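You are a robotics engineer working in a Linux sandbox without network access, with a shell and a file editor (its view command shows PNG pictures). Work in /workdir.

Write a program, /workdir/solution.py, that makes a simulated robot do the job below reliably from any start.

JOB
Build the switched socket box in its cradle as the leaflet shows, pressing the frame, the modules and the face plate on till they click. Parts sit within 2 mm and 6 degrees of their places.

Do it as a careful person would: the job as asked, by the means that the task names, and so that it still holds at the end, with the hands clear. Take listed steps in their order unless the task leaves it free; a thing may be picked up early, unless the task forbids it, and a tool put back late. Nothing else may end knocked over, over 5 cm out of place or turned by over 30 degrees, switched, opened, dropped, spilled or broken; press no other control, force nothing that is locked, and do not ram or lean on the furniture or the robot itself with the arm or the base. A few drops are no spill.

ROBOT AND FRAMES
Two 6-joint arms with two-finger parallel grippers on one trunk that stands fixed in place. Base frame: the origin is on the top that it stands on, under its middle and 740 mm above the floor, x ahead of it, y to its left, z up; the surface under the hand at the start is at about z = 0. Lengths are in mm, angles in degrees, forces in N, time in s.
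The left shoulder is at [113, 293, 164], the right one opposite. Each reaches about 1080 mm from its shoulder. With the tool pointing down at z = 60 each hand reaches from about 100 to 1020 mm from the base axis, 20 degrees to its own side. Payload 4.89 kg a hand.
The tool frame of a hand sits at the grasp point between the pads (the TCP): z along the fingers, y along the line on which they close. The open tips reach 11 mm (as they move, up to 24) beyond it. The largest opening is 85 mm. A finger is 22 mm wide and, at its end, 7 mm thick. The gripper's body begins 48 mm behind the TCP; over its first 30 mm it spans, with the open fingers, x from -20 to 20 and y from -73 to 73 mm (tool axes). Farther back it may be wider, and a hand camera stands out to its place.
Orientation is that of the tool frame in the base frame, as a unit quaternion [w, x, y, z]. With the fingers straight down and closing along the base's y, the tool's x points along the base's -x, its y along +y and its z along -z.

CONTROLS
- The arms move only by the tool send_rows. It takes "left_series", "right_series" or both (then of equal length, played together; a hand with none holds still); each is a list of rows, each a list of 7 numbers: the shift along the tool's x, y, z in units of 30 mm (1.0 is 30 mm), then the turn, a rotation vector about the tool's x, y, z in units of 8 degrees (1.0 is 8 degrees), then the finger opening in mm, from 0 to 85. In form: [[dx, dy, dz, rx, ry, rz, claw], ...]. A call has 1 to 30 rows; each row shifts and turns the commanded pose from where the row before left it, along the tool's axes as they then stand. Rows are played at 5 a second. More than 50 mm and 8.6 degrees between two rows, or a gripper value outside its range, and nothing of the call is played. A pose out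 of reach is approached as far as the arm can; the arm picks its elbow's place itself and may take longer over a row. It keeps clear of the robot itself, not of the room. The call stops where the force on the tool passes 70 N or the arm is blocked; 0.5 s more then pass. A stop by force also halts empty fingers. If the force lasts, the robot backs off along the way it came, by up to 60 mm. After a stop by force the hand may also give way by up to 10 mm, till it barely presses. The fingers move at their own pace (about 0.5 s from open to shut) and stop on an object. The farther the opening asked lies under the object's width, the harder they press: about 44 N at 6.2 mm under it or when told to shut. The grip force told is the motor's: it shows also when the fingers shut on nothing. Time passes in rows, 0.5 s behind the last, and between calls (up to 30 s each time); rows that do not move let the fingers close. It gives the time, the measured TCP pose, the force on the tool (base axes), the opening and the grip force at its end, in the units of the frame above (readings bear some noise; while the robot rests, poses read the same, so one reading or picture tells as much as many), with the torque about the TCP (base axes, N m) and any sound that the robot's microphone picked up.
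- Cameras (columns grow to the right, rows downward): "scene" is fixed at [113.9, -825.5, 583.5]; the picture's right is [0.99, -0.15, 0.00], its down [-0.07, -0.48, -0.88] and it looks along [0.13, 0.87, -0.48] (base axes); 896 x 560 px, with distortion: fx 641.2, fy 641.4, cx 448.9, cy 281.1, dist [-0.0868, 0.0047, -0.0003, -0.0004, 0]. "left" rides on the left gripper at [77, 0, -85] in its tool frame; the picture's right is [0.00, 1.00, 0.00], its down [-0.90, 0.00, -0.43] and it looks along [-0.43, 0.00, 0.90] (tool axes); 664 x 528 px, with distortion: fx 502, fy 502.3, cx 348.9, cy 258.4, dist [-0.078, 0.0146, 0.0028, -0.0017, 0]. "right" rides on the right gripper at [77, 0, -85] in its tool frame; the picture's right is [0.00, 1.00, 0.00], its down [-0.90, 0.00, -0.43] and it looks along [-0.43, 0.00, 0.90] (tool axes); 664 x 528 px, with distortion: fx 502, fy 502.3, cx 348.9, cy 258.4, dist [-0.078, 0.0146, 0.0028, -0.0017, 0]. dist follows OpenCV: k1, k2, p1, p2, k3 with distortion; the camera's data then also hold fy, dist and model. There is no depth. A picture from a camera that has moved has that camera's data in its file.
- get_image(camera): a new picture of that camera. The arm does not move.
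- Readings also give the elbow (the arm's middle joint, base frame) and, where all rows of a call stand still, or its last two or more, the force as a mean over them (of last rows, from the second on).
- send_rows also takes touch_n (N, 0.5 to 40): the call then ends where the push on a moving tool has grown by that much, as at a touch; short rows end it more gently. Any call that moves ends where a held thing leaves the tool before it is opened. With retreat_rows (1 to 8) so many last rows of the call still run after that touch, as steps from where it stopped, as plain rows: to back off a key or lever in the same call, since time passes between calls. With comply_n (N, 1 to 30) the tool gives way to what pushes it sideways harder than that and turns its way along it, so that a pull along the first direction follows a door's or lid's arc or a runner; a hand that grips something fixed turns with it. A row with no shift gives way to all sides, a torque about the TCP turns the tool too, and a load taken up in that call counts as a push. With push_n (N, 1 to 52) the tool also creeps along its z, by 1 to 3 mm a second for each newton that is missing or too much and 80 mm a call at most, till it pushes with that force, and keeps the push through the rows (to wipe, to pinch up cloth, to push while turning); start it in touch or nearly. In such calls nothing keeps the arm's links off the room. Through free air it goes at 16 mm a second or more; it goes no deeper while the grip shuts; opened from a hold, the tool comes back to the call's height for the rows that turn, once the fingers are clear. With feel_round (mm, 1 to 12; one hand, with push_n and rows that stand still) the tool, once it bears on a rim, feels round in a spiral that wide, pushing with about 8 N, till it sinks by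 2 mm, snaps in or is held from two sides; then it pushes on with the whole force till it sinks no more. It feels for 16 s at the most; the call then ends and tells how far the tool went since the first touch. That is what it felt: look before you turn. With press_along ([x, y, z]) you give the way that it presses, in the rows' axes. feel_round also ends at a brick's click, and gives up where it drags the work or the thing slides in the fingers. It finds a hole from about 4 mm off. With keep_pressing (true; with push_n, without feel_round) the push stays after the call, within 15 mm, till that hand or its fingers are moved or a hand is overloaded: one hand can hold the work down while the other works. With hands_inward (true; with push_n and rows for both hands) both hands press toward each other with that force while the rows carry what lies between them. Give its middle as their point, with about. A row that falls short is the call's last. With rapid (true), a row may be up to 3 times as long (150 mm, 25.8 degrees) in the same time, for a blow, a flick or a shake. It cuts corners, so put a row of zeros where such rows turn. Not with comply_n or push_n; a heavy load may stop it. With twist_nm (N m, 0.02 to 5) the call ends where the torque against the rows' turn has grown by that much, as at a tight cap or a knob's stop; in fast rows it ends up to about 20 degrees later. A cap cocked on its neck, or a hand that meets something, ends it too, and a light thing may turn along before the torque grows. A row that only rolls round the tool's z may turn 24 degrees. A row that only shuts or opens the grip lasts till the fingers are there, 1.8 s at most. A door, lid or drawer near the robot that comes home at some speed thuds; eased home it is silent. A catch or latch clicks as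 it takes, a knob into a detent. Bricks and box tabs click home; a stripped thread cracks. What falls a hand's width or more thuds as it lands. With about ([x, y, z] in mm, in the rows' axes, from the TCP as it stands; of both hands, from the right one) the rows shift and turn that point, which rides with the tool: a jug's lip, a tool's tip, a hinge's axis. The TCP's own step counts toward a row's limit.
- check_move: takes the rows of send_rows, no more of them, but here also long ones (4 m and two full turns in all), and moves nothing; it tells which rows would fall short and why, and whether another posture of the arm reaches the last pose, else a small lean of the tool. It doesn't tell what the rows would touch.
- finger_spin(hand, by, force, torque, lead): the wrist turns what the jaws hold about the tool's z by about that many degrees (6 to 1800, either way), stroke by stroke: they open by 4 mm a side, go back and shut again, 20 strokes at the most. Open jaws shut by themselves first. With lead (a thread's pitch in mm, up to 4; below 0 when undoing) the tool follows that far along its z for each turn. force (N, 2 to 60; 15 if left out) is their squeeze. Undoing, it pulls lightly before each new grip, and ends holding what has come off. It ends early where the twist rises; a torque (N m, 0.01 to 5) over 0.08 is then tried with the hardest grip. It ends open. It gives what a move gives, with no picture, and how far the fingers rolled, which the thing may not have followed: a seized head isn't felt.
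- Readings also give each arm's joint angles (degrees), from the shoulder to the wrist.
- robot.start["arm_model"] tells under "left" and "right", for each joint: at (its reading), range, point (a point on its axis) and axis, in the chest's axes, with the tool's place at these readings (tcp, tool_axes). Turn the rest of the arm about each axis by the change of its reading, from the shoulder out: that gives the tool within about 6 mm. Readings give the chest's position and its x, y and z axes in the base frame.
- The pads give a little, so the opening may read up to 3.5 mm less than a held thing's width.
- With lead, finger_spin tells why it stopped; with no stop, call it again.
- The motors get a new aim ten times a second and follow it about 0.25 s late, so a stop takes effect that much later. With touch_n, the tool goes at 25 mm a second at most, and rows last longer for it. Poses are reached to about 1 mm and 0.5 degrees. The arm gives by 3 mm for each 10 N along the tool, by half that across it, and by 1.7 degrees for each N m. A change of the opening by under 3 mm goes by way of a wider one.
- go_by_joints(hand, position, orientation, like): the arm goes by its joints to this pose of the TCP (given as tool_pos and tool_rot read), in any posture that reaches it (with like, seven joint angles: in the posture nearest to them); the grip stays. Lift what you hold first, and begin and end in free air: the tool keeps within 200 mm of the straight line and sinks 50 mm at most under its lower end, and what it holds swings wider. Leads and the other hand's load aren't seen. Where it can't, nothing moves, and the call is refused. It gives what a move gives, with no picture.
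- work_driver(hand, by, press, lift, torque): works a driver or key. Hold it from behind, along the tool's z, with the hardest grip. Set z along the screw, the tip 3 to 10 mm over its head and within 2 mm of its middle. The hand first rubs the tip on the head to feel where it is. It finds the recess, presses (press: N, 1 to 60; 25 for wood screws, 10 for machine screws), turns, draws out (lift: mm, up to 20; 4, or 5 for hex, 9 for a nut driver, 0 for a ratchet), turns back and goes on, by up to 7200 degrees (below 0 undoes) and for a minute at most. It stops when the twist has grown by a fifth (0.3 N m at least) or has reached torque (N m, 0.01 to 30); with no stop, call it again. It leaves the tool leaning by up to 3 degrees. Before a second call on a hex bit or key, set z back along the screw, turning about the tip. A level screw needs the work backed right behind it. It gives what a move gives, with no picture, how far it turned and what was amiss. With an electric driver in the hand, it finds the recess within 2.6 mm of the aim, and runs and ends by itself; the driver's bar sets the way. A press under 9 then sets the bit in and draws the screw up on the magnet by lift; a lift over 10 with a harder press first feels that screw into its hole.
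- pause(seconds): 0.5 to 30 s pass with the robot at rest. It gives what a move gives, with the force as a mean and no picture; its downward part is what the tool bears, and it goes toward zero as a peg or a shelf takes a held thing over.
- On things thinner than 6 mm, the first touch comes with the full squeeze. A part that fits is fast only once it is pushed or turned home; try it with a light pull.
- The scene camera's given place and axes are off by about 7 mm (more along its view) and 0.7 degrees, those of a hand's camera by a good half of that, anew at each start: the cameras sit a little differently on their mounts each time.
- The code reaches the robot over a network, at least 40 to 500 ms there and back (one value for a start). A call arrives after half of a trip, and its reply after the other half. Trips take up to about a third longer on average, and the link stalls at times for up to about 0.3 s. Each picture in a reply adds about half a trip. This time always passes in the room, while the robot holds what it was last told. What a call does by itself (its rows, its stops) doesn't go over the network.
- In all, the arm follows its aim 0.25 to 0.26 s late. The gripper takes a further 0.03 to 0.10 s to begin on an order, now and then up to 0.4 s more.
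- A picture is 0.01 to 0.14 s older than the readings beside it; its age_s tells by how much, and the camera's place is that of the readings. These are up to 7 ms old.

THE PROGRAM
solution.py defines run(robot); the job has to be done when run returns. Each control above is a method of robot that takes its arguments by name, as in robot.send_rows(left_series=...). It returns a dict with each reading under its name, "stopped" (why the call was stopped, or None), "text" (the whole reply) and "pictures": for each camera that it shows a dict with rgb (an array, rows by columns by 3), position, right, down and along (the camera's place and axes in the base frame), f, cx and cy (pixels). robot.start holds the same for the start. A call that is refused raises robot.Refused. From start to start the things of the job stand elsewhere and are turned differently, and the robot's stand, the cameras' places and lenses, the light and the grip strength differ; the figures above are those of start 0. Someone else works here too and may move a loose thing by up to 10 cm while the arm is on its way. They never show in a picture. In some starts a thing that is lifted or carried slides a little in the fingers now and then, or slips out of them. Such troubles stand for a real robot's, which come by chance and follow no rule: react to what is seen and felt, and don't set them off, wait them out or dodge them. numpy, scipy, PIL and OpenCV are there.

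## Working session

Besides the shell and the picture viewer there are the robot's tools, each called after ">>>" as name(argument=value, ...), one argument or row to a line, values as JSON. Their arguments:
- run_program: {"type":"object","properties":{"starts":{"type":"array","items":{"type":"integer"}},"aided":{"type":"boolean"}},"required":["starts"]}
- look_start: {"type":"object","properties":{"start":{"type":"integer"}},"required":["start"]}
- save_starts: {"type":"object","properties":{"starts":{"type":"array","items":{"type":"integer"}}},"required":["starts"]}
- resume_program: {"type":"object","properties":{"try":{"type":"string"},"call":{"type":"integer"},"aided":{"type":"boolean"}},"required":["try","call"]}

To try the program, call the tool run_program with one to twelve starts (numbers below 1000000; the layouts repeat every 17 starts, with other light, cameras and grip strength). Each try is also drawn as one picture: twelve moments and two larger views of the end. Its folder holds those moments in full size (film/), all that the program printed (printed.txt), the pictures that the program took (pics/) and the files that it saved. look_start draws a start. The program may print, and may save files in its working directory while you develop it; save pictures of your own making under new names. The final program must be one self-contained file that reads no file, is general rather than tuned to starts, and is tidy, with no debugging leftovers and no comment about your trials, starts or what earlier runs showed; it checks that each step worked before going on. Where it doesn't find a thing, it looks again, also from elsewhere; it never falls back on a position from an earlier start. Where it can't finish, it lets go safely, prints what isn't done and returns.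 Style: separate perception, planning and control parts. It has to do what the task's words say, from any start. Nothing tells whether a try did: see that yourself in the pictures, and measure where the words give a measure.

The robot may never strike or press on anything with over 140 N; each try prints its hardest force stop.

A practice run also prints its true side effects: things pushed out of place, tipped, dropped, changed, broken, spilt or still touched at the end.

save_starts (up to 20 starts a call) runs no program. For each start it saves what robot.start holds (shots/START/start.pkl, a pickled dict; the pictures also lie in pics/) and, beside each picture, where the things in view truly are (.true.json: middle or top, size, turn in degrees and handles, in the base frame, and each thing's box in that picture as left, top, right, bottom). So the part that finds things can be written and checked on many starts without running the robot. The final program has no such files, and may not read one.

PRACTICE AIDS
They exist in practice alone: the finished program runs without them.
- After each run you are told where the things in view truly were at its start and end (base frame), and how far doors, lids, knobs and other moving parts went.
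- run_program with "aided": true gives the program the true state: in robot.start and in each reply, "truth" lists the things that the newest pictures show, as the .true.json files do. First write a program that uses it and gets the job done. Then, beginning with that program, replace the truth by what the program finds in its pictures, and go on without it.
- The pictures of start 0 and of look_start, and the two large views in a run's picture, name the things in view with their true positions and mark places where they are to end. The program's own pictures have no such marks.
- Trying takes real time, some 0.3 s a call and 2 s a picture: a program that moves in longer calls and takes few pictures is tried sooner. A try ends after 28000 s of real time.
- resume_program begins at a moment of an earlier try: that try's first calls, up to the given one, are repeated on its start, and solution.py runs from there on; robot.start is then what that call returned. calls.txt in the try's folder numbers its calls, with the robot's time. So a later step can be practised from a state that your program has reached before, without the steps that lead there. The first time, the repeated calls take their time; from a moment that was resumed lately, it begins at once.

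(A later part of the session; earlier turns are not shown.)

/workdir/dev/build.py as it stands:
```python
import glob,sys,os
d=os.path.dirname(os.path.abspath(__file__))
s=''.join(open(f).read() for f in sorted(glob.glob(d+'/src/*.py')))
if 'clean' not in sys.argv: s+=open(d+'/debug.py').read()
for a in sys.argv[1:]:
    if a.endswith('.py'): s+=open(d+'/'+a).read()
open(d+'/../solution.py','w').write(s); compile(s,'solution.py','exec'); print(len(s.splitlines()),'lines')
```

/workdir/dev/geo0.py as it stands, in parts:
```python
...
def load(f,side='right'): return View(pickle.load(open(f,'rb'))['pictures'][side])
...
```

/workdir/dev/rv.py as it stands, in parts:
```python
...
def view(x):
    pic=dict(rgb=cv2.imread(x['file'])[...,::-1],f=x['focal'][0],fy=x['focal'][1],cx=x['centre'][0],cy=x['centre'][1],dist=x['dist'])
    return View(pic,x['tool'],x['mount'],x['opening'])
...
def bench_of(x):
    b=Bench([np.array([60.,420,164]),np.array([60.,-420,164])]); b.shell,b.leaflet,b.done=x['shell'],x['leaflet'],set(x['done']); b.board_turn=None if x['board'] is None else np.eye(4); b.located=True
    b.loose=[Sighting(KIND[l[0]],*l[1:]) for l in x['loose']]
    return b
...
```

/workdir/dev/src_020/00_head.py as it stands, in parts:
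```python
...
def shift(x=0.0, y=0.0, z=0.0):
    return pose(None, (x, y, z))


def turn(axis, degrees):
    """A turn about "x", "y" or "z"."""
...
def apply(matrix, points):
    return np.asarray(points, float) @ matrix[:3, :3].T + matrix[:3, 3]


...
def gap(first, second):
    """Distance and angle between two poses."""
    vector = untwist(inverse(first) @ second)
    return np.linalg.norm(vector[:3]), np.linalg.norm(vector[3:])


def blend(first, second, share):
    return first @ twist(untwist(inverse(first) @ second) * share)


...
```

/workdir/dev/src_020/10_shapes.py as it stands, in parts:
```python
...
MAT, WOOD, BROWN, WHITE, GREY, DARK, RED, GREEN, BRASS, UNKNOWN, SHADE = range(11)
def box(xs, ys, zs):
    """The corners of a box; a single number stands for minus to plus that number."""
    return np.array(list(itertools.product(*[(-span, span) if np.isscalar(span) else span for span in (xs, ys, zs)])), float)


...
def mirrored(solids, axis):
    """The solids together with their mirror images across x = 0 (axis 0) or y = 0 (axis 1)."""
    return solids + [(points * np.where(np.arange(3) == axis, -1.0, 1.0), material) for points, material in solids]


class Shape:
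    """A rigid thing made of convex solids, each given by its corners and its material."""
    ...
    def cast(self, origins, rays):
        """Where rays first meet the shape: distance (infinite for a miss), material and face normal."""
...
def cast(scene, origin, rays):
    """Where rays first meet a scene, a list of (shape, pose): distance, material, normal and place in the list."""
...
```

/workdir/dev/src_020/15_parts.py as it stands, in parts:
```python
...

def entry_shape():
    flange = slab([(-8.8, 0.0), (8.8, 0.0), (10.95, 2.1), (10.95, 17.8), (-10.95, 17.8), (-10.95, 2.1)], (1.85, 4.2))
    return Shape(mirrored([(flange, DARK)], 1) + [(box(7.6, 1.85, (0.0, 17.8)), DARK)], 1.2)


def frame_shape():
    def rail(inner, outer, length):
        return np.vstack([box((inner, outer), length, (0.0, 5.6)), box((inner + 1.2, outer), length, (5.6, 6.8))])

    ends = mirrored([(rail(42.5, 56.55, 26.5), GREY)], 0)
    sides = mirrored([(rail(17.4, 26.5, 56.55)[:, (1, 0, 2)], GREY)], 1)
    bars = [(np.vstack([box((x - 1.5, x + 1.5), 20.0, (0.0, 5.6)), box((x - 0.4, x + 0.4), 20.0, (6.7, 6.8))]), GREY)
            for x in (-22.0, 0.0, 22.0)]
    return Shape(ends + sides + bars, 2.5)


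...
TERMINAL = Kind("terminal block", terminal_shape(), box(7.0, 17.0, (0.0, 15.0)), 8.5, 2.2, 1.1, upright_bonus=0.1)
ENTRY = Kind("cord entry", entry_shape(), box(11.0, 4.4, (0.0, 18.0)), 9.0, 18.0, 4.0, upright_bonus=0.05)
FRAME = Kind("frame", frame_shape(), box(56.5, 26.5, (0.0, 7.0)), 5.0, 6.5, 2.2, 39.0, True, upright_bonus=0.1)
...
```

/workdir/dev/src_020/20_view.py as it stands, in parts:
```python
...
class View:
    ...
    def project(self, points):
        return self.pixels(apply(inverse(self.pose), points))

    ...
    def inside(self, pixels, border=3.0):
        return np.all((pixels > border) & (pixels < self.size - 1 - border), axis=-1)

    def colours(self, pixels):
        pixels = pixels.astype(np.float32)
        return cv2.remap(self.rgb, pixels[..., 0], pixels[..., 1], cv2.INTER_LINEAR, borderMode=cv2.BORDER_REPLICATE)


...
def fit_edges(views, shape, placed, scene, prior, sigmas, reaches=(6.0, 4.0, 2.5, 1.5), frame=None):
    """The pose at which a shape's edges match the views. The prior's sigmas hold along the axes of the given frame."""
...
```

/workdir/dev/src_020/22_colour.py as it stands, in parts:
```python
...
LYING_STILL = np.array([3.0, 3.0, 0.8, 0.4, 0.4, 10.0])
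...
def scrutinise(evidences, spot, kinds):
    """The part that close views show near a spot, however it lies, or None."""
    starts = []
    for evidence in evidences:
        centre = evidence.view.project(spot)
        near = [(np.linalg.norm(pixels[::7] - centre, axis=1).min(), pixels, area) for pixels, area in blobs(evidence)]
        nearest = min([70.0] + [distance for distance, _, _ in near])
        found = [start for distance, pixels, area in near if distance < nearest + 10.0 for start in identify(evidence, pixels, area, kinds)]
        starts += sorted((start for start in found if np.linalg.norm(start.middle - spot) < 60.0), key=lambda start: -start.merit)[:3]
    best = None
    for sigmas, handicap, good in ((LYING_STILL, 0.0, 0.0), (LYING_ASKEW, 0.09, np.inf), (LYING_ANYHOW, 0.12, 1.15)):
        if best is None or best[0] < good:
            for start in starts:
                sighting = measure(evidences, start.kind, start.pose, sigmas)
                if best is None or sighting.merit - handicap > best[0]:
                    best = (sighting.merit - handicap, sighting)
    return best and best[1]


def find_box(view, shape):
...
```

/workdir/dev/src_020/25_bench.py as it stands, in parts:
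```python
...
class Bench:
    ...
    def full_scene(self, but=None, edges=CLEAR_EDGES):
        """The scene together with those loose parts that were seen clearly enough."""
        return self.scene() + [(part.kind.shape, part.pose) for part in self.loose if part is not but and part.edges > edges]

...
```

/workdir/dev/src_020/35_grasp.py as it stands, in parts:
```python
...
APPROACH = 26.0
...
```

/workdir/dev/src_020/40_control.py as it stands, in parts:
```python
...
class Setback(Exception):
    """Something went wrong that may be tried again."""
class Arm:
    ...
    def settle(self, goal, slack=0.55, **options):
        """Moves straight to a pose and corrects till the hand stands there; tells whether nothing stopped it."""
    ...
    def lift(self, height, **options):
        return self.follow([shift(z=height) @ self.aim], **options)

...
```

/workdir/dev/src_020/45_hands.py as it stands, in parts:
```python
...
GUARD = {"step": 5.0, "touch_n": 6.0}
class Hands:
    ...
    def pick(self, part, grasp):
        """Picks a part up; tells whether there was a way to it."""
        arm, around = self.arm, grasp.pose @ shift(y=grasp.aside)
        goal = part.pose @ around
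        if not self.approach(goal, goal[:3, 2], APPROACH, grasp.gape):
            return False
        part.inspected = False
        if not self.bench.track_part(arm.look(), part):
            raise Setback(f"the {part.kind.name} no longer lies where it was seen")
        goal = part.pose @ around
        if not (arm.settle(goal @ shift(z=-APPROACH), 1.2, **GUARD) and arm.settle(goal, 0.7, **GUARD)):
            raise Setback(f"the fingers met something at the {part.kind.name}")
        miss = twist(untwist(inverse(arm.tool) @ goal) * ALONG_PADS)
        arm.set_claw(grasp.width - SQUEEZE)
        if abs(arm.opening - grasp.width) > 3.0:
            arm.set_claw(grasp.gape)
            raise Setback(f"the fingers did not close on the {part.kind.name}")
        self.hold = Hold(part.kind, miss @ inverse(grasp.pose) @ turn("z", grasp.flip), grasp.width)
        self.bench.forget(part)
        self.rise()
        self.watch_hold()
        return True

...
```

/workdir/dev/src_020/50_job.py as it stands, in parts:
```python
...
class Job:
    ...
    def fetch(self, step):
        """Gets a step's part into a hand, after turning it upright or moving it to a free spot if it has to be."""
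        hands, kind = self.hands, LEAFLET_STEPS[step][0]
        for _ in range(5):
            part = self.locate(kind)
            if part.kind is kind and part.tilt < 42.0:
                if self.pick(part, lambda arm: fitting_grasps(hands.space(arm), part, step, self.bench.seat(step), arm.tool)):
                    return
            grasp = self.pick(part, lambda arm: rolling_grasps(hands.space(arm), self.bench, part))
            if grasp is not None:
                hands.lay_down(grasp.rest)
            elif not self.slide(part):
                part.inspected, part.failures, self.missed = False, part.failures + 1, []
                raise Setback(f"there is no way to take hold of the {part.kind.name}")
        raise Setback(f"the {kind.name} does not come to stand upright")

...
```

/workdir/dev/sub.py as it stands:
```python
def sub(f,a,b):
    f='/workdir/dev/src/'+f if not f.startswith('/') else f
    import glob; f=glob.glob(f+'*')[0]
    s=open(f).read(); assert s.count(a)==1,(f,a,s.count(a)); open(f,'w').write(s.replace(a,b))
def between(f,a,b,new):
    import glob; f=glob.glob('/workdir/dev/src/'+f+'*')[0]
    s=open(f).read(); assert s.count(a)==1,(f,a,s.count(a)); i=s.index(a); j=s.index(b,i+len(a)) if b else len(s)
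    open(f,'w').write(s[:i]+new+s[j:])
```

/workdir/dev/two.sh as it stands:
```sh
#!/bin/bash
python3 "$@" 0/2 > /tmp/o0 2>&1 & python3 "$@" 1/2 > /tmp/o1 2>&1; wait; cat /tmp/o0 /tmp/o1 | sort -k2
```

```bash
cd /workdir/dev; cat lib.py | head -30; cat > e4.py <<'E'
from ev1 import *
def outline_vote(view, scene, shape, poses):
    corners = view.project(apply(poses[0], shape.corners))
    low, high = corners.min(axis=0) - 10.0, corners.max(axis=0) + 10.0
    grid = np.dstack(np.meshgrid(np.arange(low[0], high[0], 0.5), np.arange(low[1], high[1], 0.5)))
    rays = view.rays(grid.reshape(-1, 2))
    behind = cast([view.fingers, *scene], view.origin, rays)[0]
    hits = [cast([(shape, placed)], view.origin, rays)[0] for placed in poses]
    first, second = (cv2.GaussianBlur((hit < behind + 1.0).reshape(grid.shape[:2]).astype(np.float32), (0, 0), 2.0) for hit in hits)
    brightness = np.log(view.colours(grid).mean(axis=2) + 6.0) if LOG else view.colours(grid).mean(axis=2)
    def around(mask):
        return cv2.GaussianBlur(brightness * mask, (0, 0), 5.0) / (cv2.GaussianBlur(mask.astype(np.float32), (0, 0), 5.0) + 1e-6)
    dark, light = around(np.minimum(first, second) > 0.95), around(np.maximum(first, second) < 0.05)
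    contrast = np.clip((light - dark) / (0.4 if LOG else 0.3 * light + 1e-3), 0.0, 1.0) * view.inside(grid)
    cover = np.clip((light - brightness) / np.maximum(light - dark, 1e-3), -0.2, 1.2)
    return (contrast * (2 * cover - first - second) * (first - second)).sum(), (contrast * (first - second) ** 2).sum()
LOG=int(sys.argv[1])
out=pickle.load(open('/tmp/entries.pkl','rb')); res=sum((pickle.load(open('/tmp/entries_%d.pkl'%k,'rb')) for k in (0,1)),[])
k,n=map(int,sys.argv[2].split('/'))
shape=ENTRY.shape; FL=shift(*shape.middle)@turn('y',180.)@shift(*-shape.middle)
for i,P,e in sorted(res,key=lambda r:r[0])[k::n]:
    run,xs,spot,t=out[i]
    if t['tilt']<5 and i%3: continue
    b=bench_of(xs[-1]); b.loose=[p for p in b.loose if np.linalg.norm(p.middle-spot)>25 and p.edges>.45]
    if P[2,2]<-.5: P=P@FL
    vs=[view(x) for x in xs]; sc=b.full_scene()
    f=[fit_edges(vs,shape,p,sc,p,LYING_STILL,(2.,1.5)) for p in (P,P@FL)]
    mid=blend(f[0][0],f[1][0]@FL,.5)
    v=[outline_vote(w,sc,shape,[mid,mid@FL]) for w in vs]
    print('x %03d'%t['tilt'],run,xs[0]['n'],'e%.2f d%5.2f'%(f[0][1],f[0][1]-f[1][1]),'vote %5.2f'%(sum(a for a,_ in v)/(sum(a for _,a in v)+1e-6)),' '.join('%5.2f/%3.0f'%(a/(c+1e-6),c) for a,c in v))
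E
time ./two.sh e4.py 0
```

```text
import os; os.environ["OPENBLAS_NUM_THREADS"]="1"
import pickle,glob,time,sys,os
_d=os.path.dirname(os.path.abspath(__file__))
for _f in sorted(glob.glob(_d+'/src/*.py')): exec(compile(open(_f).read(),_f,'exec'))
np.set_printoptions(precision=2,suppress=True,linewidth=200)
CAMERA_IN_TOOL = pose(np.array([[0.0, 1.0, 0.0], [-0.903, 0.0, -0.4297], [-0.4297, 0.0, 0.903]]).T, (77.0, 0.0, -85.0))
def mkview(x,mount=CAMERA_IN_TOOL): return View(x['pic'],x['tool'],mount,x['opening'])
def draw(v,shape,P,scene=(),S=3,pad=12,im=None):
    c=Contour(v,shape,P,list(scene)); px=v.project(apply(P,c.points)); c.search(P,1.5)
    al=v.project(apply(P,shape.corners)); lo=np.maximum(al.min(0)-pad,0).astype(int); hi=np.minimum(al.max(0)+pad,v.size).astype(int)
    im=cv2.resize(v.rgb[lo[1]:hi[1],lo[0]:hi[0]].clip(0,255).astype(np.uint8),None,fx=S,fy=S,interpolation=cv2.INTER_CUBIC)
    ms=c.misses(inverse(v.pose)@P)
    for p,w,m in zip(px,c.weights,ms): cv2.circle(im,tuple(int(round(q)) for q in ((p-lo+.5)*S-.5)),1,(255,255,0) if w>.3 and abs(m)<1 else (255,0,255),-1)
    return im
def sheet(ims,W=1700,f='/tmp/a.png'):
    rows=[[]]
    for im in ims:
        if sum(i.shape[1] for i in rows[-1])+im.shape[1]>W and rows[-1]: rows.append([])
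        rows[-1].append(im[:,:W])
    out=np.zeros((sum(max(i.shape[0] for i in r) for r in rows),W,3),np.uint8); y=0
    for r in rows:
        x=0
        for i in r: out[y:y+i.shape[0],x:x+i.shape[1]]=i; x+=i.shape[1]
        y+=max(i.shape[0] for i in r)
    cv2.imwrite(f,out[...,::-1])
def ortho(v,M,z,ext,res,axes=(0,1,2)):
    xs=np.arange(ext[0],ext[1],1/res); ys=np.arange(ext[3],ext[2],-1/res)
    X,Y=np.meshgrid(xs,ys); P=np.zeros(X.shape+(3,)); P[...,axes[0]]=X;P[...,axes[1]]=Y;P[...,axes[2]]=z
    im=v.colours(v.project(apply(M,P))).clip(0,255).astype(np.uint8); big=10 if res>3 else 50
    for x in range(int(np.ceil(ext[0])),int(ext[1])):
x 000 013_start102 88 e0.82 d 0.09 vote  0.37  0.48/136  0.25/144
x 000 013_start105 86 e0.83 d 0.09 vote  0.59  0.91/ 94  0.43/195
x 000 013_start107 76 e0.87 d 0.13 vote  0.46  0.78/132  0.15/134
x 000 013_start108 102 e0.91 d 0.10 vote  0.65  0.80/102  0.56/173
x 000 013_start111 105 e0.90 d 0.07 vote  0.62  0.97/135  0.38/194
x 000 013_start112 203 e0.91 d 0.12 vote  0.25  0.25/127  0.25/218
x 000 013_start113 81 e0.82 d 0.10 vote  0.92  1.31/143  0.58/167
x 000 013_start118 111 e0.87 d 0.11 vote  0.47  0.86/ 83  0.30/187
x 000 017_start103 197 e0.84 d 0.13 vote  0.57  0.41/100  0.67/171
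x 000 017_start108 93 e0.87 d 0.11 vote  0.66  0.75/127  0.53/ 98
x 000 017_start109 118 e0.82 d 0.09 vote  0.54  0.33/ 85  0.62/206
x 000 017_start113 85 e0.83 d 0.12 vote  0.66  0.58/146  0.72/180
x 000 017_start114 103 e0.81 d 0.13 vote  0.49  0.11/110  0.69/206
x 000 017_start115 126 e0.91 d 0.12 vote  0.53  0.27/120  0.67/210
x 000 017_start119 124 e0.92 d 0.13 vote  0.38  0.27/ 92  0.45/137
x 000 017_start122 125 e0.84 d 0.05 vote  0.56  0.31/ 66  0.69/133
x 000 018_start136 208 e0.76 d 0.07 vote  0.42  1.00/ 93  0.12/185
x 000 018_start141 166 e0.94 d 0.09 vote  0.57  0.46/ 48  0.59/199
x 000 018_start141 299 e0.46 d 0.06 vote  1.16  1.26/ 66  1.13/251
x 000 018_start144 170 e0.88 d 0.11 vote  0.49  0.01/ 52  0.61/199
x 000 018_start145 138 e0.82 d 0.11 vote  0.66  0.47/ 38  0.70/199
x 000 021_start139 418 e0.85 d 0.12 vote  0.36  0.28/141  0.44/140
x 000 021_start139 559 e0.80 d 0.10 vote  0.50  0.41/125  0.58/120
x 000 021_start141 154 e0.82 d 0.07 vote  1.11  0.58/ 50  1.47/ 76
x 000 021_start143 166 e0.74 d 0.05 vote  0.74  0.28/ 80  0.93/192
x 000 021_start144 230 e0.89 d 0.07 vote  0.38  0.40/ 48  0.36/ 95
x 000 021_start144 467 e0.91 d 0.11 vote  0.56  0.42/123  0.64/207
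x 000 021_start150 117 e0.72 d 0.12 vote  1.12  1.18/ 96  1.10/188
x 000 021_start152 206 e0.94 d 0.08 vote  0.72  0.30/ 48  0.82/203
x 045 021_start150 172 e0.37 d 0.01 vote  1.32  1.43/ 49  1.25/ 78
x 045 021_start150 211 e0.56 d 0.09 vote  0.30  0.23/241  0.49/ 92
x 083 021_start152 262 e0.77 d 0.11 vote  0.90  1.03/ 66  0.83/128
x 083 021_start152 274 e0.58 d 0.07 vote  1.05  1.04/ 94  1.05/127
x 090 013_start103 205 e0.50 d-0.12 vote -0.65 -1.07/125 -0.38/199
x 090 013_start105 109 e0.83 d 0.09 vote  0.48  0.03/ 90  0.86/106
x 090 013_start105 286 e0.68 d 0.09 vote  0.98  0.83/154  1.09/211
x 090 013_start105 292 e0.68 d 0.08 vote  1.10  1.19/ 96  1.05/203
x 090 013_start105 310 e0.80 d-0.04 vote -0.47  0.21/ 26 -0.62/123
x 090 017_start103 175 e0.73 d 0.15 vote  0.70  0.71/111  0.70/114
x 090 018_start144 198 e0.54 d-0.13 vote -0.84 -1.23/ 96  0.74/ 24
x 090 018_start144 352 e0.73 d 0.14 vote  0.49  0.63/110  0.31/ 89
x 090 018_start144 358 e0.71 d 0.10 vote  0.31  0.14/128  0.62/ 72
x 090 018_start145 164 e0.72 d 0.14 vote  0.93  1.07/ 86  0.84/146
x 090 018_start145 202 e0.54 d-0.13 vote -0.89 -0.62/163 -1.37/ 95
x 090 021_start136 199 e0.63 d-0.10 vote -0.68 -0.36/ 52 -0.76/207
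x 090 021_start136 212 e0.64 d-0.06 vote -0.67 -0.15/ 49 -0.80/204
x 090 021_start136 421 e0.64 d 0.09 vote  0.14 -0.06/117  0.63/ 47
x 090 021_start139 510 e0.68 d 0.12 vote  0.62  0.65/256  0.56/104
x 090 021_start139 538 e0.79 d 0.08 vote  0.57  0.60/138  0.53/ 71
x 090 021_start141 167 e0.54 d-0.12 vote -0.93 -0.82/118 -1.03/136
x 090 021_start141 240 e0.83 d 0.12 vote  0.66  0.48/227  0.81/249
x 090 021_start141 266 e0.70 d 0.07 vote  0.56  0.28/248  0.92/193
x 090 021_start143 207 e0.62 d 0.10 vote  1.40  1.26/110  1.50/156
x 090 021_start143 235 e0.77 d 0.04 vote  0.36  0.51/ 91  0.29/199
x 090 021_start144 263 e0.59 d-0.05 vote -0.05 -0.15/147  0.09/107
x 090 021_start144 447 e0.76 d 0.09 vote  0.37  0.45/115  0.30/153
x 090 021_start152 383 e0.70 d 0.11 vote  0.72  0.65/100  0.76/175
x 101 021_start143 279 e0.53 d-0.05 vote -0.04  0.29/ 34 -0.12/135
x 101 021_start143 288 e0.52 d-0.01 vote  0.09  1.05/ 32 -0.13/141
x 180 021_start138 661 e0.44 d-0.03 vote -1.05 -0.45/ 51 -2.52/ 21
x 180 021_start138 714 e0.68 d-0.02 vote -0.49 -0.97/100 -0.24/194
x 180 021_start138 735 e0.31 d 0.00 vote  0.84  0.16/ 31  0.97/167
x 180 021_start138 744 e0.65 d-0.09 vote -0.29 -0.22/127 -0.40/ 83
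x 180 021_start138 756 e0.71 d-0.10 vote -0.44 -0.76/ 45 -0.37/199
x 180 021_start138 768 e0.64 d-0.07 vote -0.59 -0.50/ 76 -0.70/ 67
x 180 021_start138 846 e0.75 d-0.03 vote -0.09  0.27/126 -0.53/101
x 180 021_start144 212 e0.67 d-0.10 vote -0.73 -0.40/ 41 -0.81/173
real	0m16.526s
user	0m26.533s
sys	0m5.324s
```

```bash
cd /workdir/dev; cat sub.py; sed -n 1,121p src/10_shapes.py | grep -n "^def\|^class\|    def" ; cat > e5.py <<'E'
from ev1 import *
def entry2(bev,wx,wy):
    flange=np.vstack([box(8.8,(1.85+bev,4.2),0.0 if 0 else (0.0,0.1)),box(10.95,(1.85,4.2),(2.1,17.8))])
    web=np.vstack([box(7.6-wx,1.85-wy,(0.0,0.1)),box(7.6,1.85,(2.1,17.8))])
    return Shape(mirrored([(flange, DARK)], 1) + [(web, DARK)], 1.2)
out=pickle.load(open('/tmp/entries.pkl','rb')); res=sum((pickle.load(open('/tmp/entries_%d.pkl'%k,'rb')) for k in (0,1)),[])
k,n=map(int,sys.argv[1].split('/'))
shapes=[ENTRY.shape,entry2(1,0,0),entry2(1,2,0),entry2(1,2,1.2),entry2(1.4,2,1.7)]
shape=ENTRY.shape; FL=shift(*shape.middle)@turn('y',180.)@shift(*-shape.middle)
for i,P,e in sorted(res,key=lambda r:r[0])[k::n]:
    run,xs,spot,t=out[i]
    b=bench_of(xs[-1]); b.loose=[p for p in b.loose if np.linalg.norm(p.middle-spot)>25 and p.edges>.45]
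    if P[2,2]<-.5: P=P@FL
    vs=[view(x) for x in xs]; sc=b.full_scene(); o=[]
    for shape in shapes:
        f=[fit_edges(vs,shape,p,sc,p,LYING_STILL,(2.,1.5))[1] for p in (P,P@FL)]; o.append('%.2f %5.2f'%(max(f),f[0]-f[1]))
    print('x %03d'%t['tilt'],run[2:],xs[0]['n'],' | '.join(o))
E
./two.sh e5.py > /tmp/e5.txt; grep -v "^x 000" /tmp/e5.txt | cut -c3- | grep -v "^0[4]"; grep "^x 000" /tmp/e5.txt | sort -k6 -n | head -8; grep "^x 000" /tmp/e5.txt | awk '{a+=$6;b+=$9;c+=$12;d+=$15;e+=$18}END{print a/NR,b/NR,c/NR,d/NR,e/NR}'
```

```text
def sub(f,a,b):
    f='/workdir/dev/src/'+f if not f.startswith('/') else f
    import glob; f=glob.glob(f+'*')[0]
    s=open(f).read(); assert s.count(a)==1,(f,a,s.count(a)); open(f,'w').write(s.replace(a,b))
def between(f,a,b,new):
    import glob; f=glob.glob('/workdir/dev/src/'+f+'*')[0]
    s=open(f).read(); assert s.count(a)==1,(f,a,s.count(a)); i=s.index(a); j=s.index(b,i+len(a)) if b else len(s)
    open(f,'w').write(s[:i]+new+s[j:])
10:def box(xs, ys, zs):
15:def bevelled(x, y, zs, bevel):
20:def slab(outline, ys):
25:def circle(x, y, radius):
30:def disc(x, y, radius, zs):
34:def mirrored(solids, axis):
39:class Shape:
42:    def __init__(self, solids, spacing=2.0):
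54:    def cast(self, origins, rays):
67:    def edges(self):
82:    def skin(self):
100:    def sample(self, count):
106:def cast(scene, origin, rays):
083 1_start152 262 0.77  0.11 | 0.77  0.25 | 0.76  0.24 | 0.78  0.27 | 0.78  0.22
083 1_start152 274 0.58  0.07 | 0.58  0.06 | 0.58  0.09 | 0.56  0.13 | 0.58  0.08
090 1_start136 199 0.73 -0.10 | 0.75 -0.14 | 0.78 -0.18 | 0.78 -0.22 | 0.79 -0.17
090 1_start136 212 0.70 -0.06 | 0.72 -0.10 | 0.76 -0.16 | 0.75 -0.19 | 0.75 -0.11
090 1_start136 421 0.64  0.09 | 0.64  0.11 | 0.65  0.11 | 0.66  0.12 | 0.61  0.03
090 1_start139 510 0.68  0.12 | 0.66  0.10 | 0.67  0.11 | 0.67  0.10 | 0.67  0.11
090 1_start139 538 0.79  0.08 | 0.77  0.06 | 0.78  0.08 | 0.77  0.08 | 0.78  0.10
090 1_start141 167 0.66 -0.12 | 0.66 -0.19 | 0.66 -0.18 | 0.66 -0.19 | 0.67 -0.13
090 1_start141 240 0.83  0.12 | 0.83  0.14 | 0.81  0.11 | 0.75  0.05 | 0.80  0.13
090 1_start141 266 0.70  0.07 | 0.62 -0.05 | 0.62 -0.04 | 0.62  0.00 | 0.66  0.05
090 1_start143 207 0.62  0.10 | 0.62  0.12 | 0.63  0.10 | 0.64  0.14 | 0.64  0.15
090 1_start143 235 0.77  0.04 | 0.76  0.07 | 0.79  0.11 | 0.76  0.10 | 0.79  0.19
090 1_start144 263 0.65 -0.05 | 0.64 -0.11 | 0.64 -0.09 | 0.64 -0.12 | 0.65 -0.11
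090 1_start144 447 0.76  0.09 | 0.69 -0.04 | 0.69 -0.01 | 0.74  0.05 | 0.74  0.06
090 1_start152 383 0.70  0.11 | 0.66  0.09 | 0.68  0.11 | 0.70  0.13 | 0.68  0.11
090 3_start103 205 0.62 -0.12 | 0.62 -0.16 | 0.62 -0.18 | 0.62 -0.24 | 0.62 -0.16
090 3_start105 109 0.83  0.09 | 0.80  0.07 | 0.81  0.12 | 0.82  0.13 | 0.81  0.11
090 3_start105 286 0.68  0.09 | 0.69  0.17 | 0.71  0.18 | 0.71  0.19 | 0.71  0.17
090 3_start105 292 0.68  0.08 | 0.69  0.09 | 0.73  0.14 | 0.73  0.16 | 0.74  0.18
090 3_start105 310 0.84 -0.04 | 0.83 -0.06 | 0.82 -0.05 | 0.82 -0.07 | 0.81 -0.06
090 7_start103 175 0.73  0.15 | 0.70  0.17 | 0.71  0.17 | 0.71  0.16 | 0.71  0.14
090 8_start144 198 0.67 -0.13 | 0.73 -0.19 | 0.73 -0.19 | 0.73 -0.19 | 0.74 -0.20
090 8_start144 352 0.73  0.14 | 0.69  0.09 | 0.66  0.07 | 0.70  0.11 | 0.75  0.16
090 8_start144 358 0.71  0.10 | 0.62 -0.03 | 0.62 -0.02 | 0.63  0.02 | 0.67  0.06
090 8_start145 164 0.72  0.14 | 0.72  0.21 | 0.72  0.20 | 0.72  0.20 | 0.71  0.16
090 8_start145 202 0.66 -0.13 | 0.67 -0.10 | 0.67 -0.10 | 0.67 -0.18 | 0.65 -0.10
101 1_start143 279 0.58 -0.05 | 0.54 -0.11 | 0.53 -0.08 | 0.53 -0.07 | 0.51 -0.03
101 1_start143 288 0.53 -0.01 | 0.51 -0.04 | 0.51 -0.04 | 0.51 -0.04 | 0.51  0.03
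180 1_start138 661 0.47 -0.03 | 0.53 -0.09 | 0.55 -0.11 | 0.54 -0.10 | 0.48 -0.04
180 1_start138 714 0.70 -0.02 | 0.68  0.03 | 0.68  0.01 | 0.70 -0.02 | 0.78 -0.11
180 1_start138 735 0.31  0.00 | 0.32  0.04 | 0.31  0.03 | 0.31  0.05 | 0.31  0.03
180 1_start138 744 0.73 -0.09 | 0.70 -0.08 | 0.73 -0.06 | 0.76 -0.10 | 0.78 -0.11
180 1_start138 756 0.81 -0.10 | 0.68  0.03 | 0.69 -0.01 | 0.78 -0.10 | 0.81 -0.12
180 1_start138 768 0.71 -0.07 | 0.64  0.01 | 0.62  0.00 | 0.71 -0.09 | 0.71 -0.09
180 1_start138 846 0.78 -0.03 | 0.75  0.03 | 0.77  0.02 | 0.76  0.02 | 0.79 -0.05
180 1_start144 212 0.77 -0.10 | 0.67 -0.01 | 0.70 -0.06 | 0.74 -0.10 | 0.82 -0.17
x 000 8_start136 214 0.64  0.03 | 0.64  0.28 | 0.66  0.30 | 0.67  0.32 | 0.67  0.15
x 000 3_start113 115 0.71  0.04 | 0.72  0.15 | 0.73  0.19 | 0.72  0.25 | 0.72  0.15
x 000 1_start141 141 0.76  0.05 | 0.76  0.24 | 0.77  0.28 | 0.76  0.32 | 0.76  0.15
x 000 1_start143 166 0.74  0.05 | 0.73  0.26 | 0.75  0.31 | 0.74  0.32 | 0.74  0.17
x 000 1_start152 187 0.73  0.05 | 0.74  0.32 | 0.75  0.33 | 0.75  0.33 | 0.75  0.21
x 000 3_start118 158 0.81  0.05 | 0.82  0.27 | 0.83  0.29 | 0.82  0.32 | 0.82  0.16
x 000 7_start113 116 0.70  0.05 | 0.71  0.15 | 0.72  0.21 | 0.72  0.28 | 0.72  0.16
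x 000 7_start122 125 0.84  0.05 | 0.85  0.31 | 0.86  0.33 | 0.86  0.35 | 0.85  0.18
0.0975824 0.33978 0.355824 0.366374 0.216374
```

```bash
cd /workdir/dev; python3 - <<'E'
from sub import *
between('15','def entry_shape():','def frame_shape','''def entry_shape():
    """Two flanges and a web between them, all tapered at the foot."""
    flange = np.vstack([box(8.8, (3.25, 4.2), (0.0, 0.1)), box(10.95, (1.85, 4.2), (2.1, 17.8))])
    web = np.vstack([box(5.6, 0.15, (0.0, 0.1)), box(7.6, 1.85, (2.1, 17.8))])
    return Shape(mirrored([(flange, DARK)], 1) + [(web, DARK)], 1.2)


''')
sub('22','''    return best and best[1]

''','''    return best and (right_way_round(evidences, best[1]) if best[1].kind is ENTRY else best[1])


def right_way_round(evidences, sighting):
    """Tells head from foot by the edges, for a part whose colours do not show it."""
    views, shape = [evidence.view for evidence in evidences], sighting.kind.shape
    starts = sighting.pose, sighting.pose @ shift(*shape.middle) @ turn("y", 180.0) @ shift(*-shape.middle)
    fits = [fit_edges(views, shape, start, evidences[0].scene, start, LYING_STILL, (2.0, 1.5)) for start in starts]
    placed, edges = max(fits, key=lambda fit: fit[1])
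    return replace(sighting, pose=placed, edges=edges)

''')
sub('50','for _ in range(5):\n            part = self.locate','for _ in range(8):\n            part = self.locate')
E
python3 -c "
from lib import *
for r in ENTRY.rests: print(r[2])
for r in TERMINAL.rests: print(r[2])"; awk '{print $NF}' <(grep "^x 000" /tmp/e5.txt) | sort -n | head -4;  ./L 021_start137 50 108; python3 rv.py 021_start137 55 89; cat src/30_kin.py | sed -n 75,200p
```

```text
[0. 0. 1. 0.]
[0.  1.  0.  4.2]
[ 1.    0.    0.   10.95]
[ 0.   0.  -1.  17.8]
[ 0.   0.   1.  -0.2]
[ 0.   -1.    0.   16.85]
[ 1.   -0.01 -0.01  7.12]
[ 0.   0.  -1.  15.2]
0.01
0.10
0.15
0.15
 52 82 examined [V49 V52] <term [281. 332. 7.] t180 c0.70 e0.72 s1.0 I>h71.3 T[ 0.1 0.3 -1.1] yaw-19 tilt180
 52 82 pick <term [281. 332. 7.] t180 c0.70 e0.72 s1.0 I> G(w34 g48 a0 [-19. 0. -11.] rest[-1. 0. -0.])
 55 92 part V55 True [<term [281. 332. 7.] t180 c0.46 e0.54 s0.9>] h71.6 T[ 0.3 0.1 -1.3] yaw-19 tilt180
 56 95 ! row 6 (right) [] [275.2, 310.1, 29.6] [0.7, -0.3, -0.1] 48.0
 56 95 SETBACK Setback('the fingers met something at the term')
 57 96 fetch 0
 57 96 inspect <term [281. 332. 7.] t180 c0.70 e0.72 s1.0>
 63 104 examined [V60 V63] <term [281. 332. 7.] t180 c0.71 e0.69 s1.0 I>h71.1 T[ 0.2 0.4 -1.3] yaw-19 tilt180
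 63 104 pick <term [281. 332. 7.] t180 c0.71 e0.69 s1.0 I> G(w34 g48 a0 [-16. 0. -13.] rest[-1. 0. -0.])
 66 114 part V66 True [<term [282. 333. 7.] t180 c0.53 e0.65 s1.0>] h71.4 T[ 0.7 1.1 -1.3] yaw-19 tilt180
 73 124 hold V73 q0.47/0.59 in tool [-3.5 -0.2 26. ] pitch30.2 h71.1 T[ 0.6 1. -0.2] yaw-19 tilt180
 73 124 picked True right 33.9
 73 124 lay_down P[ 7.6 -0.1 7.1] z[-1. 0. -0.] h-45.5
 75 130 ! row 20 (right) the held thing left the tool; the commanded pose is now th [] [217.0, 168.1, 101.4] [0.0, 0.0, -0.2] 22.3
 75 130 SETBACK Setback('the term has slipped out of the fingers')
 79 139 sought None
 79 139 fetch 0
 79 139 inspect <term [241. 263. 16.] t180 c0.71 e0.79 s1.0>
 85 147 examined [V82 V85] <term [241. 263. 16.] t180 c0.69 e0.71 s1.0 I>h124.9 T[ 0.2 -0.3 -0.7] yaw34 tilt180
 85 147 pick <term [241. 263. 16.] t180 c0.69 e0.71 s1.0 I> G(w34 g41 a0 [-16. 0. -13.] rest[-1. 0. -0.])
 88 158 part V88 True [<term [241. 263. 16.] t180 c0.60 e0.77 s1.0>] h124.7 T[ 0.3 0.2 -1.1] yaw34 tilt180
 90 162 ! row 7 (right) [] [250.7, 249.7, 39.0] [-2.6, -0.2, 0.5] 40.8
 90 162 SETBACK Setback('the fingers met something at the term')
 91 164 fetch 0
 91 164 inspect <term [241. 263. 16.] t180 c0.69 e0.71 s1.0>
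 97 170 examined [V94 V97] <term [241. 263. 16.] t180 c0.65 e0.76 s1.0 I>h124.8 T[ 0.3 -0.2 -1. ] yaw34 tilt180
 97 170 pick <term [241. 263. 16.] t180 c0.65 e0.76 s1.0 I> G(w34 g41 a0 [-18. 0. -15.] rest[-1. 0. -0.])
 100 180 part V100 True [<term [241. 263. 16.] t179 c0.52 e0.73 s1.0>] h125.0 T[ 0.5 0.2 -1.1] yaw34 tilt180
 106 188 hold V106 q0.40/0.60 in tool [-0.6 -0.2 28.6] pitch31.6 h125.0 T[ 0.4 -0.1 -0.1] yaw34 tilt179
 106 188 picked True right 33.8
 106 188 lay_down P[ 7.6 -0.1 7.1] z[-1. 0. -0.] h-45.5
        self.upper_arm = np.linalg.norm(np.cross(points[3] - points[1], across))
        self.forearm = np.linalg.norm(points[4] - points[3])
        fingers = unit(tcp - points[6])
        self.wrist = np.linalg.norm(np.cross(points[6] - points[5], fingers))
        self.hand = (tcp - points[5]) @ fingers
        self.foot = apply(self.mirror, self.base)
        side, inner = self.shoulder_offset, self.elbow_offset
        links = [((0, 0, 0, -self.base[2]), (0, 0, 0, 0), 78.0, 7),
                 ((0, 0, 0, 0), (0, 0, side + 15, 0), 68.0, 6),
                 ((0, 0, side, 0), (1, 0, side, 0), 52.0, 13),
                 ((1, 0, side + 15, 0), (1, 0, inner, 0), 62.0, 6),
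                 ((1, 0, inner, 0), (2, 0, inner, 0), 44.0, 13),
                 ((2, 0, inner - 20, 0), (2, 0, self.wrist_offset, 0), 45.0, 6),
                 ((3, -self.wrist - 20, 0, 0), (3, 0, 0, 0), 45.0, 5),
                 ((3, 0, 0, 20), (3, 0, 0, -100), 45.0, 5)]
        ends = np.array([end for link in links for end in link[:2]], float)
        self.link_frames, self.link_ends = ends[:, 0].astype(int), np.c_[ends[:, 1:], np.ones(len(ends))]
        self.link_index = np.repeat(np.arange(len(links)), [link[3] for link in links])
        self.link_radii = np.array([link[2] for link in links])[self.link_index]
        shares = np.concatenate([np.linspace(0.0, 1.0, link[3]) for link in links])[:, None]
        picks = np.eye(len(ends))
        self.link_weights = (1.0 - shares) * picks[2 * self.link_index] + shares * picks[2 * self.link_index + 1]

    def joints(self, tool):
        """The joint angles that reach a pose, or None."""
        tool = self.mirror @ tool @ self.mirror
        centre = tool[:3, 3] - self.hand * tool[:3, 2] - self.base
        radius = np.hypot(*centre[:2])
        if radius < self.wrist_offset + 20.0:
            return None
        pan = heading(centre) - np.degrees(np.arcsin(self.wrist_offset / radius))
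        local = turn("z", -pan)[:3, :3]
        axes, centre = local @ tool[:3, :3], local @ centre
        link = unit(np.cross(axes[:, 2], (0.0, 1.0, 0.0)))
        out, _, high = centre - self.wrist * link
        cosine = (out ** 2 + high ** 2 - self.upper_arm ** 2 - self.forearm ** 2) / (2 * self.upper_arm * self.forearm)
        if abs(cosine) > 1.0:
            return None
        elbow = np.arccos(cosine)
        lift = np.arctan2(out, high) - np.arctan2(self.forearm * np.sin(elbow), self.upper_arm + self.forearm * cosine)
        pitch = np.arctan2(-link[2], link[0])
        angles = np.r_[pan, np.degrees([lift, elbow, lift + elbow - pitch, np.arccos(axes[1, 2]),
                                        np.arctan2(link @ axes[:, 1], -link @ axes[:, 0])])]
        inside = np.all(angles >= self.LIMITS[:, 0]) and np.all(angles <= self.LIMITS[:, 1])
        return angles if inside else None

    def forward(self, angles):
        """The tool's pose and spheres along the links at these joint angles."""
        pan, lift, elbow, wrist, tilt, roll = angles
        base = shift(*self.base) @ turn("z", pan)
        upper = base @ turn("y", lift) @ shift(z=self.upper_arm)
        fore = upper @ turn("y", elbow) @ shift(z=self.forearm)
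        centre = fore @ turn("y", -wrist) @ shift(self.wrist, self.wrist_offset) @ turn("x", 90.0 - tilt)
        tool = centre @ turn("z", -roll) @ TOOL_DOWN @ shift(z=self.hand)
        frames = self.mirror @ np.array([base, upper, fore, centre])
        ends = np.einsum("nij,nj->ni", frames[self.link_frames], self.link_ends)[:, :3]
        return self.mirror @ tool @ self.mirror, np.c_[self.link_weights @ ends, self.link_radii]


@dataclass
class Block:
    """A box that the hands must keep out of."""
    pose: np.ndarray
    half: np.ndarray
    owner: object = None


def blocks_of(shape, placed, owner=None):
    spans = [(points.min(axis=0), points.max(axis=0)) for points, _ in shape.solids]
    return [Block(placed @ shift(*(low + high) / 2), (high - low) / 2, owner) for low, high in spans]


def bench_blocks(bench):
    """The obstacles on the bench. What lies behind the leaflet, or far out before it is found, counts as a wall."""
    if bench.leaflet is None:
        return [Block(shift(1100.0), np.array([500.0, 2000.0, 2000.0])), Block(shift(880.0), np.array([500.0, 2000.0, 270.0]))]
    blocks = [Block(shift(apply(bench.leaflet, (190.0, 0.0, 0.0))[0] + 500.0), np.array([500.0, 2000.0, 2000.0])),
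              Block(bench.leaflet @ turn("y", 35.0) @ shift(58.0, 0.0, 160.0), np.array([60.0, 218.0, 165.0]))]
    for shape, placed in ((BOARD, bench.board), (bench.box, bench.shell)):
        blocks += [] if placed is None else blocks_of(shape, placed)
    for step in bench.begun - bench.done:
        kind = LEAFLET_STEPS[step][0]
        blocks.append(Block(bench.seat(step) @ shift(*kind.shape.middle), kind.shape.half + kind.lead_in * UP))
    parts = [part for part in bench.loose if part.edges > CLEAR_EDGES or not bench.on_box(part)]
    return blocks + [block for part in parts for block in blocks_of(part.kind.shape, part.pose, part)]


class Space:
    """What one arm has to keep clear of: the table, blocks on it, the trunk and the other arm."""

    def __init__(self, kinematics, blocks, robot_spheres, leeway=0.0):
        self.kinematics, self.blocks, self.robot_spheres, self.leeway = kinematics, blocks, robot_spheres, leeway
        self.frames = np.array([inverse(block.pose) for block in blocks]).reshape(-1, 4, 4)
        self.halves = np.array([block.half for block in blocks]).reshape(-1, 3)

    def without(self, owner):
        return Space(self.kinematics, [block for block in self.blocks if block.owner is not owner], self.robot_spheres)

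    def eased(self):
        """The same space with hardly a margin to the robot itself."""
        return Space(self.kinematics, self.blocks, self.robot_spheres, BETWEEN_ARMS)

    def room(self, spheres):
        """The least distance of spheres from the table and the blocks, up to 40 mm."""
        least = min((spheres[:, 2] - spheres[:, 3]).min(), 40.0)
        middle = spheres[:, :3].mean(axis=0)
        extent = (np.linalg.norm(spheres[:, :3] - middle, axis=1) + spheres[:, 3]).max()
        near = (np.abs(self.frames[:, :3, :3] @ middle + self.frames[:, :3, 3]) - self.halves).max(axis=1) < extent + 40.0
        if near.any():
            local = spheres[:, :3] @ self.frames[near, :3, :3].transpose(0, 2, 1) + self.frames[near, None, :3, 3]
            outside = np.abs(local) - self.halves[near, None]
            distances = np.linalg.norm(np.maximum(outside, 0.0), axis=2) + np.minimum(outside.max(axis=2), 0.0)
            least = min(least, (distances - spheres[:, 3]).min())
        return float(least)

    def finger_room(self, tool, opening):
        return self.room(carried(tool, finger_spheres(opening)))

    def arm_room(self, tool, opening):
        """The least distance of the hand's body and the wrist from the bench, and of the arm from the robot; below 0 if out of reach."""
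        angles = self.kinematics.joints(tool)
        if angles is None:
            return -100.0
        links, index = self.kinematics.forward(angles)[1], self.kinematics.link_index
        body = np.vstack([carried(tool, HAND_SPHERES), links[index >= 5]])
        hand = np.vstack([body, carried(tool, finger_spheres(opening)[::3])])Traceback (most recent call last):
  File "/workdir/dev/rv.py", line 24, in <module>
    im=cv2.imread(R[int(n)]['file'])[...,::-1].copy(); cv2.putText(im,n,(5,20),0,.7,(255,255,0),2); ims.append(im)
                  ~^^^^^^^^
KeyError: 89
```

```bash
cd /workdir/dev; python3 - <<'E'
from sub import *
sub('45','''        if not (arm.settle(goal @ shift(z=-APPROACH), 1.2, **GUARD) and arm.settle(goal, 0.7, **GUARD)):
            raise Setback(f"the fingers met something at the {part.kind.name}")
''','''        if not (arm.settle(goal @ shift(z=-APPROACH), 1.2, **GUARD) and arm.settle(goal, 0.7, **GUARD)):
            if gap(arm.tool, goal)[0] > 2.0:
                raise Setback(f"the fingers met something at the {part.kind.name}")
            arm.lift(1.0)
''')
sub('15','box(11.0, 4.4, (0.0, 18.0)), 9.0, 18.0, 4.0, upright_bonus=0.05)','box(11.0, 4.4, (0.0, 18.0)), 9.0, 18.0, 4.0, upright_bonus=0.05)')
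E
python3 build.py; python3 -c "print([(s,s%17) for s in (204,205,206,209,210,213,214,219,220,112,116,105)])"
```

```text
2288 lines
[(204, 0), (205, 1), (206, 2), (209, 5), (210, 6), (213, 9), (214, 10), (219, 15), (220, 16), (112, 10), (116, 14), (105, 3)]
```

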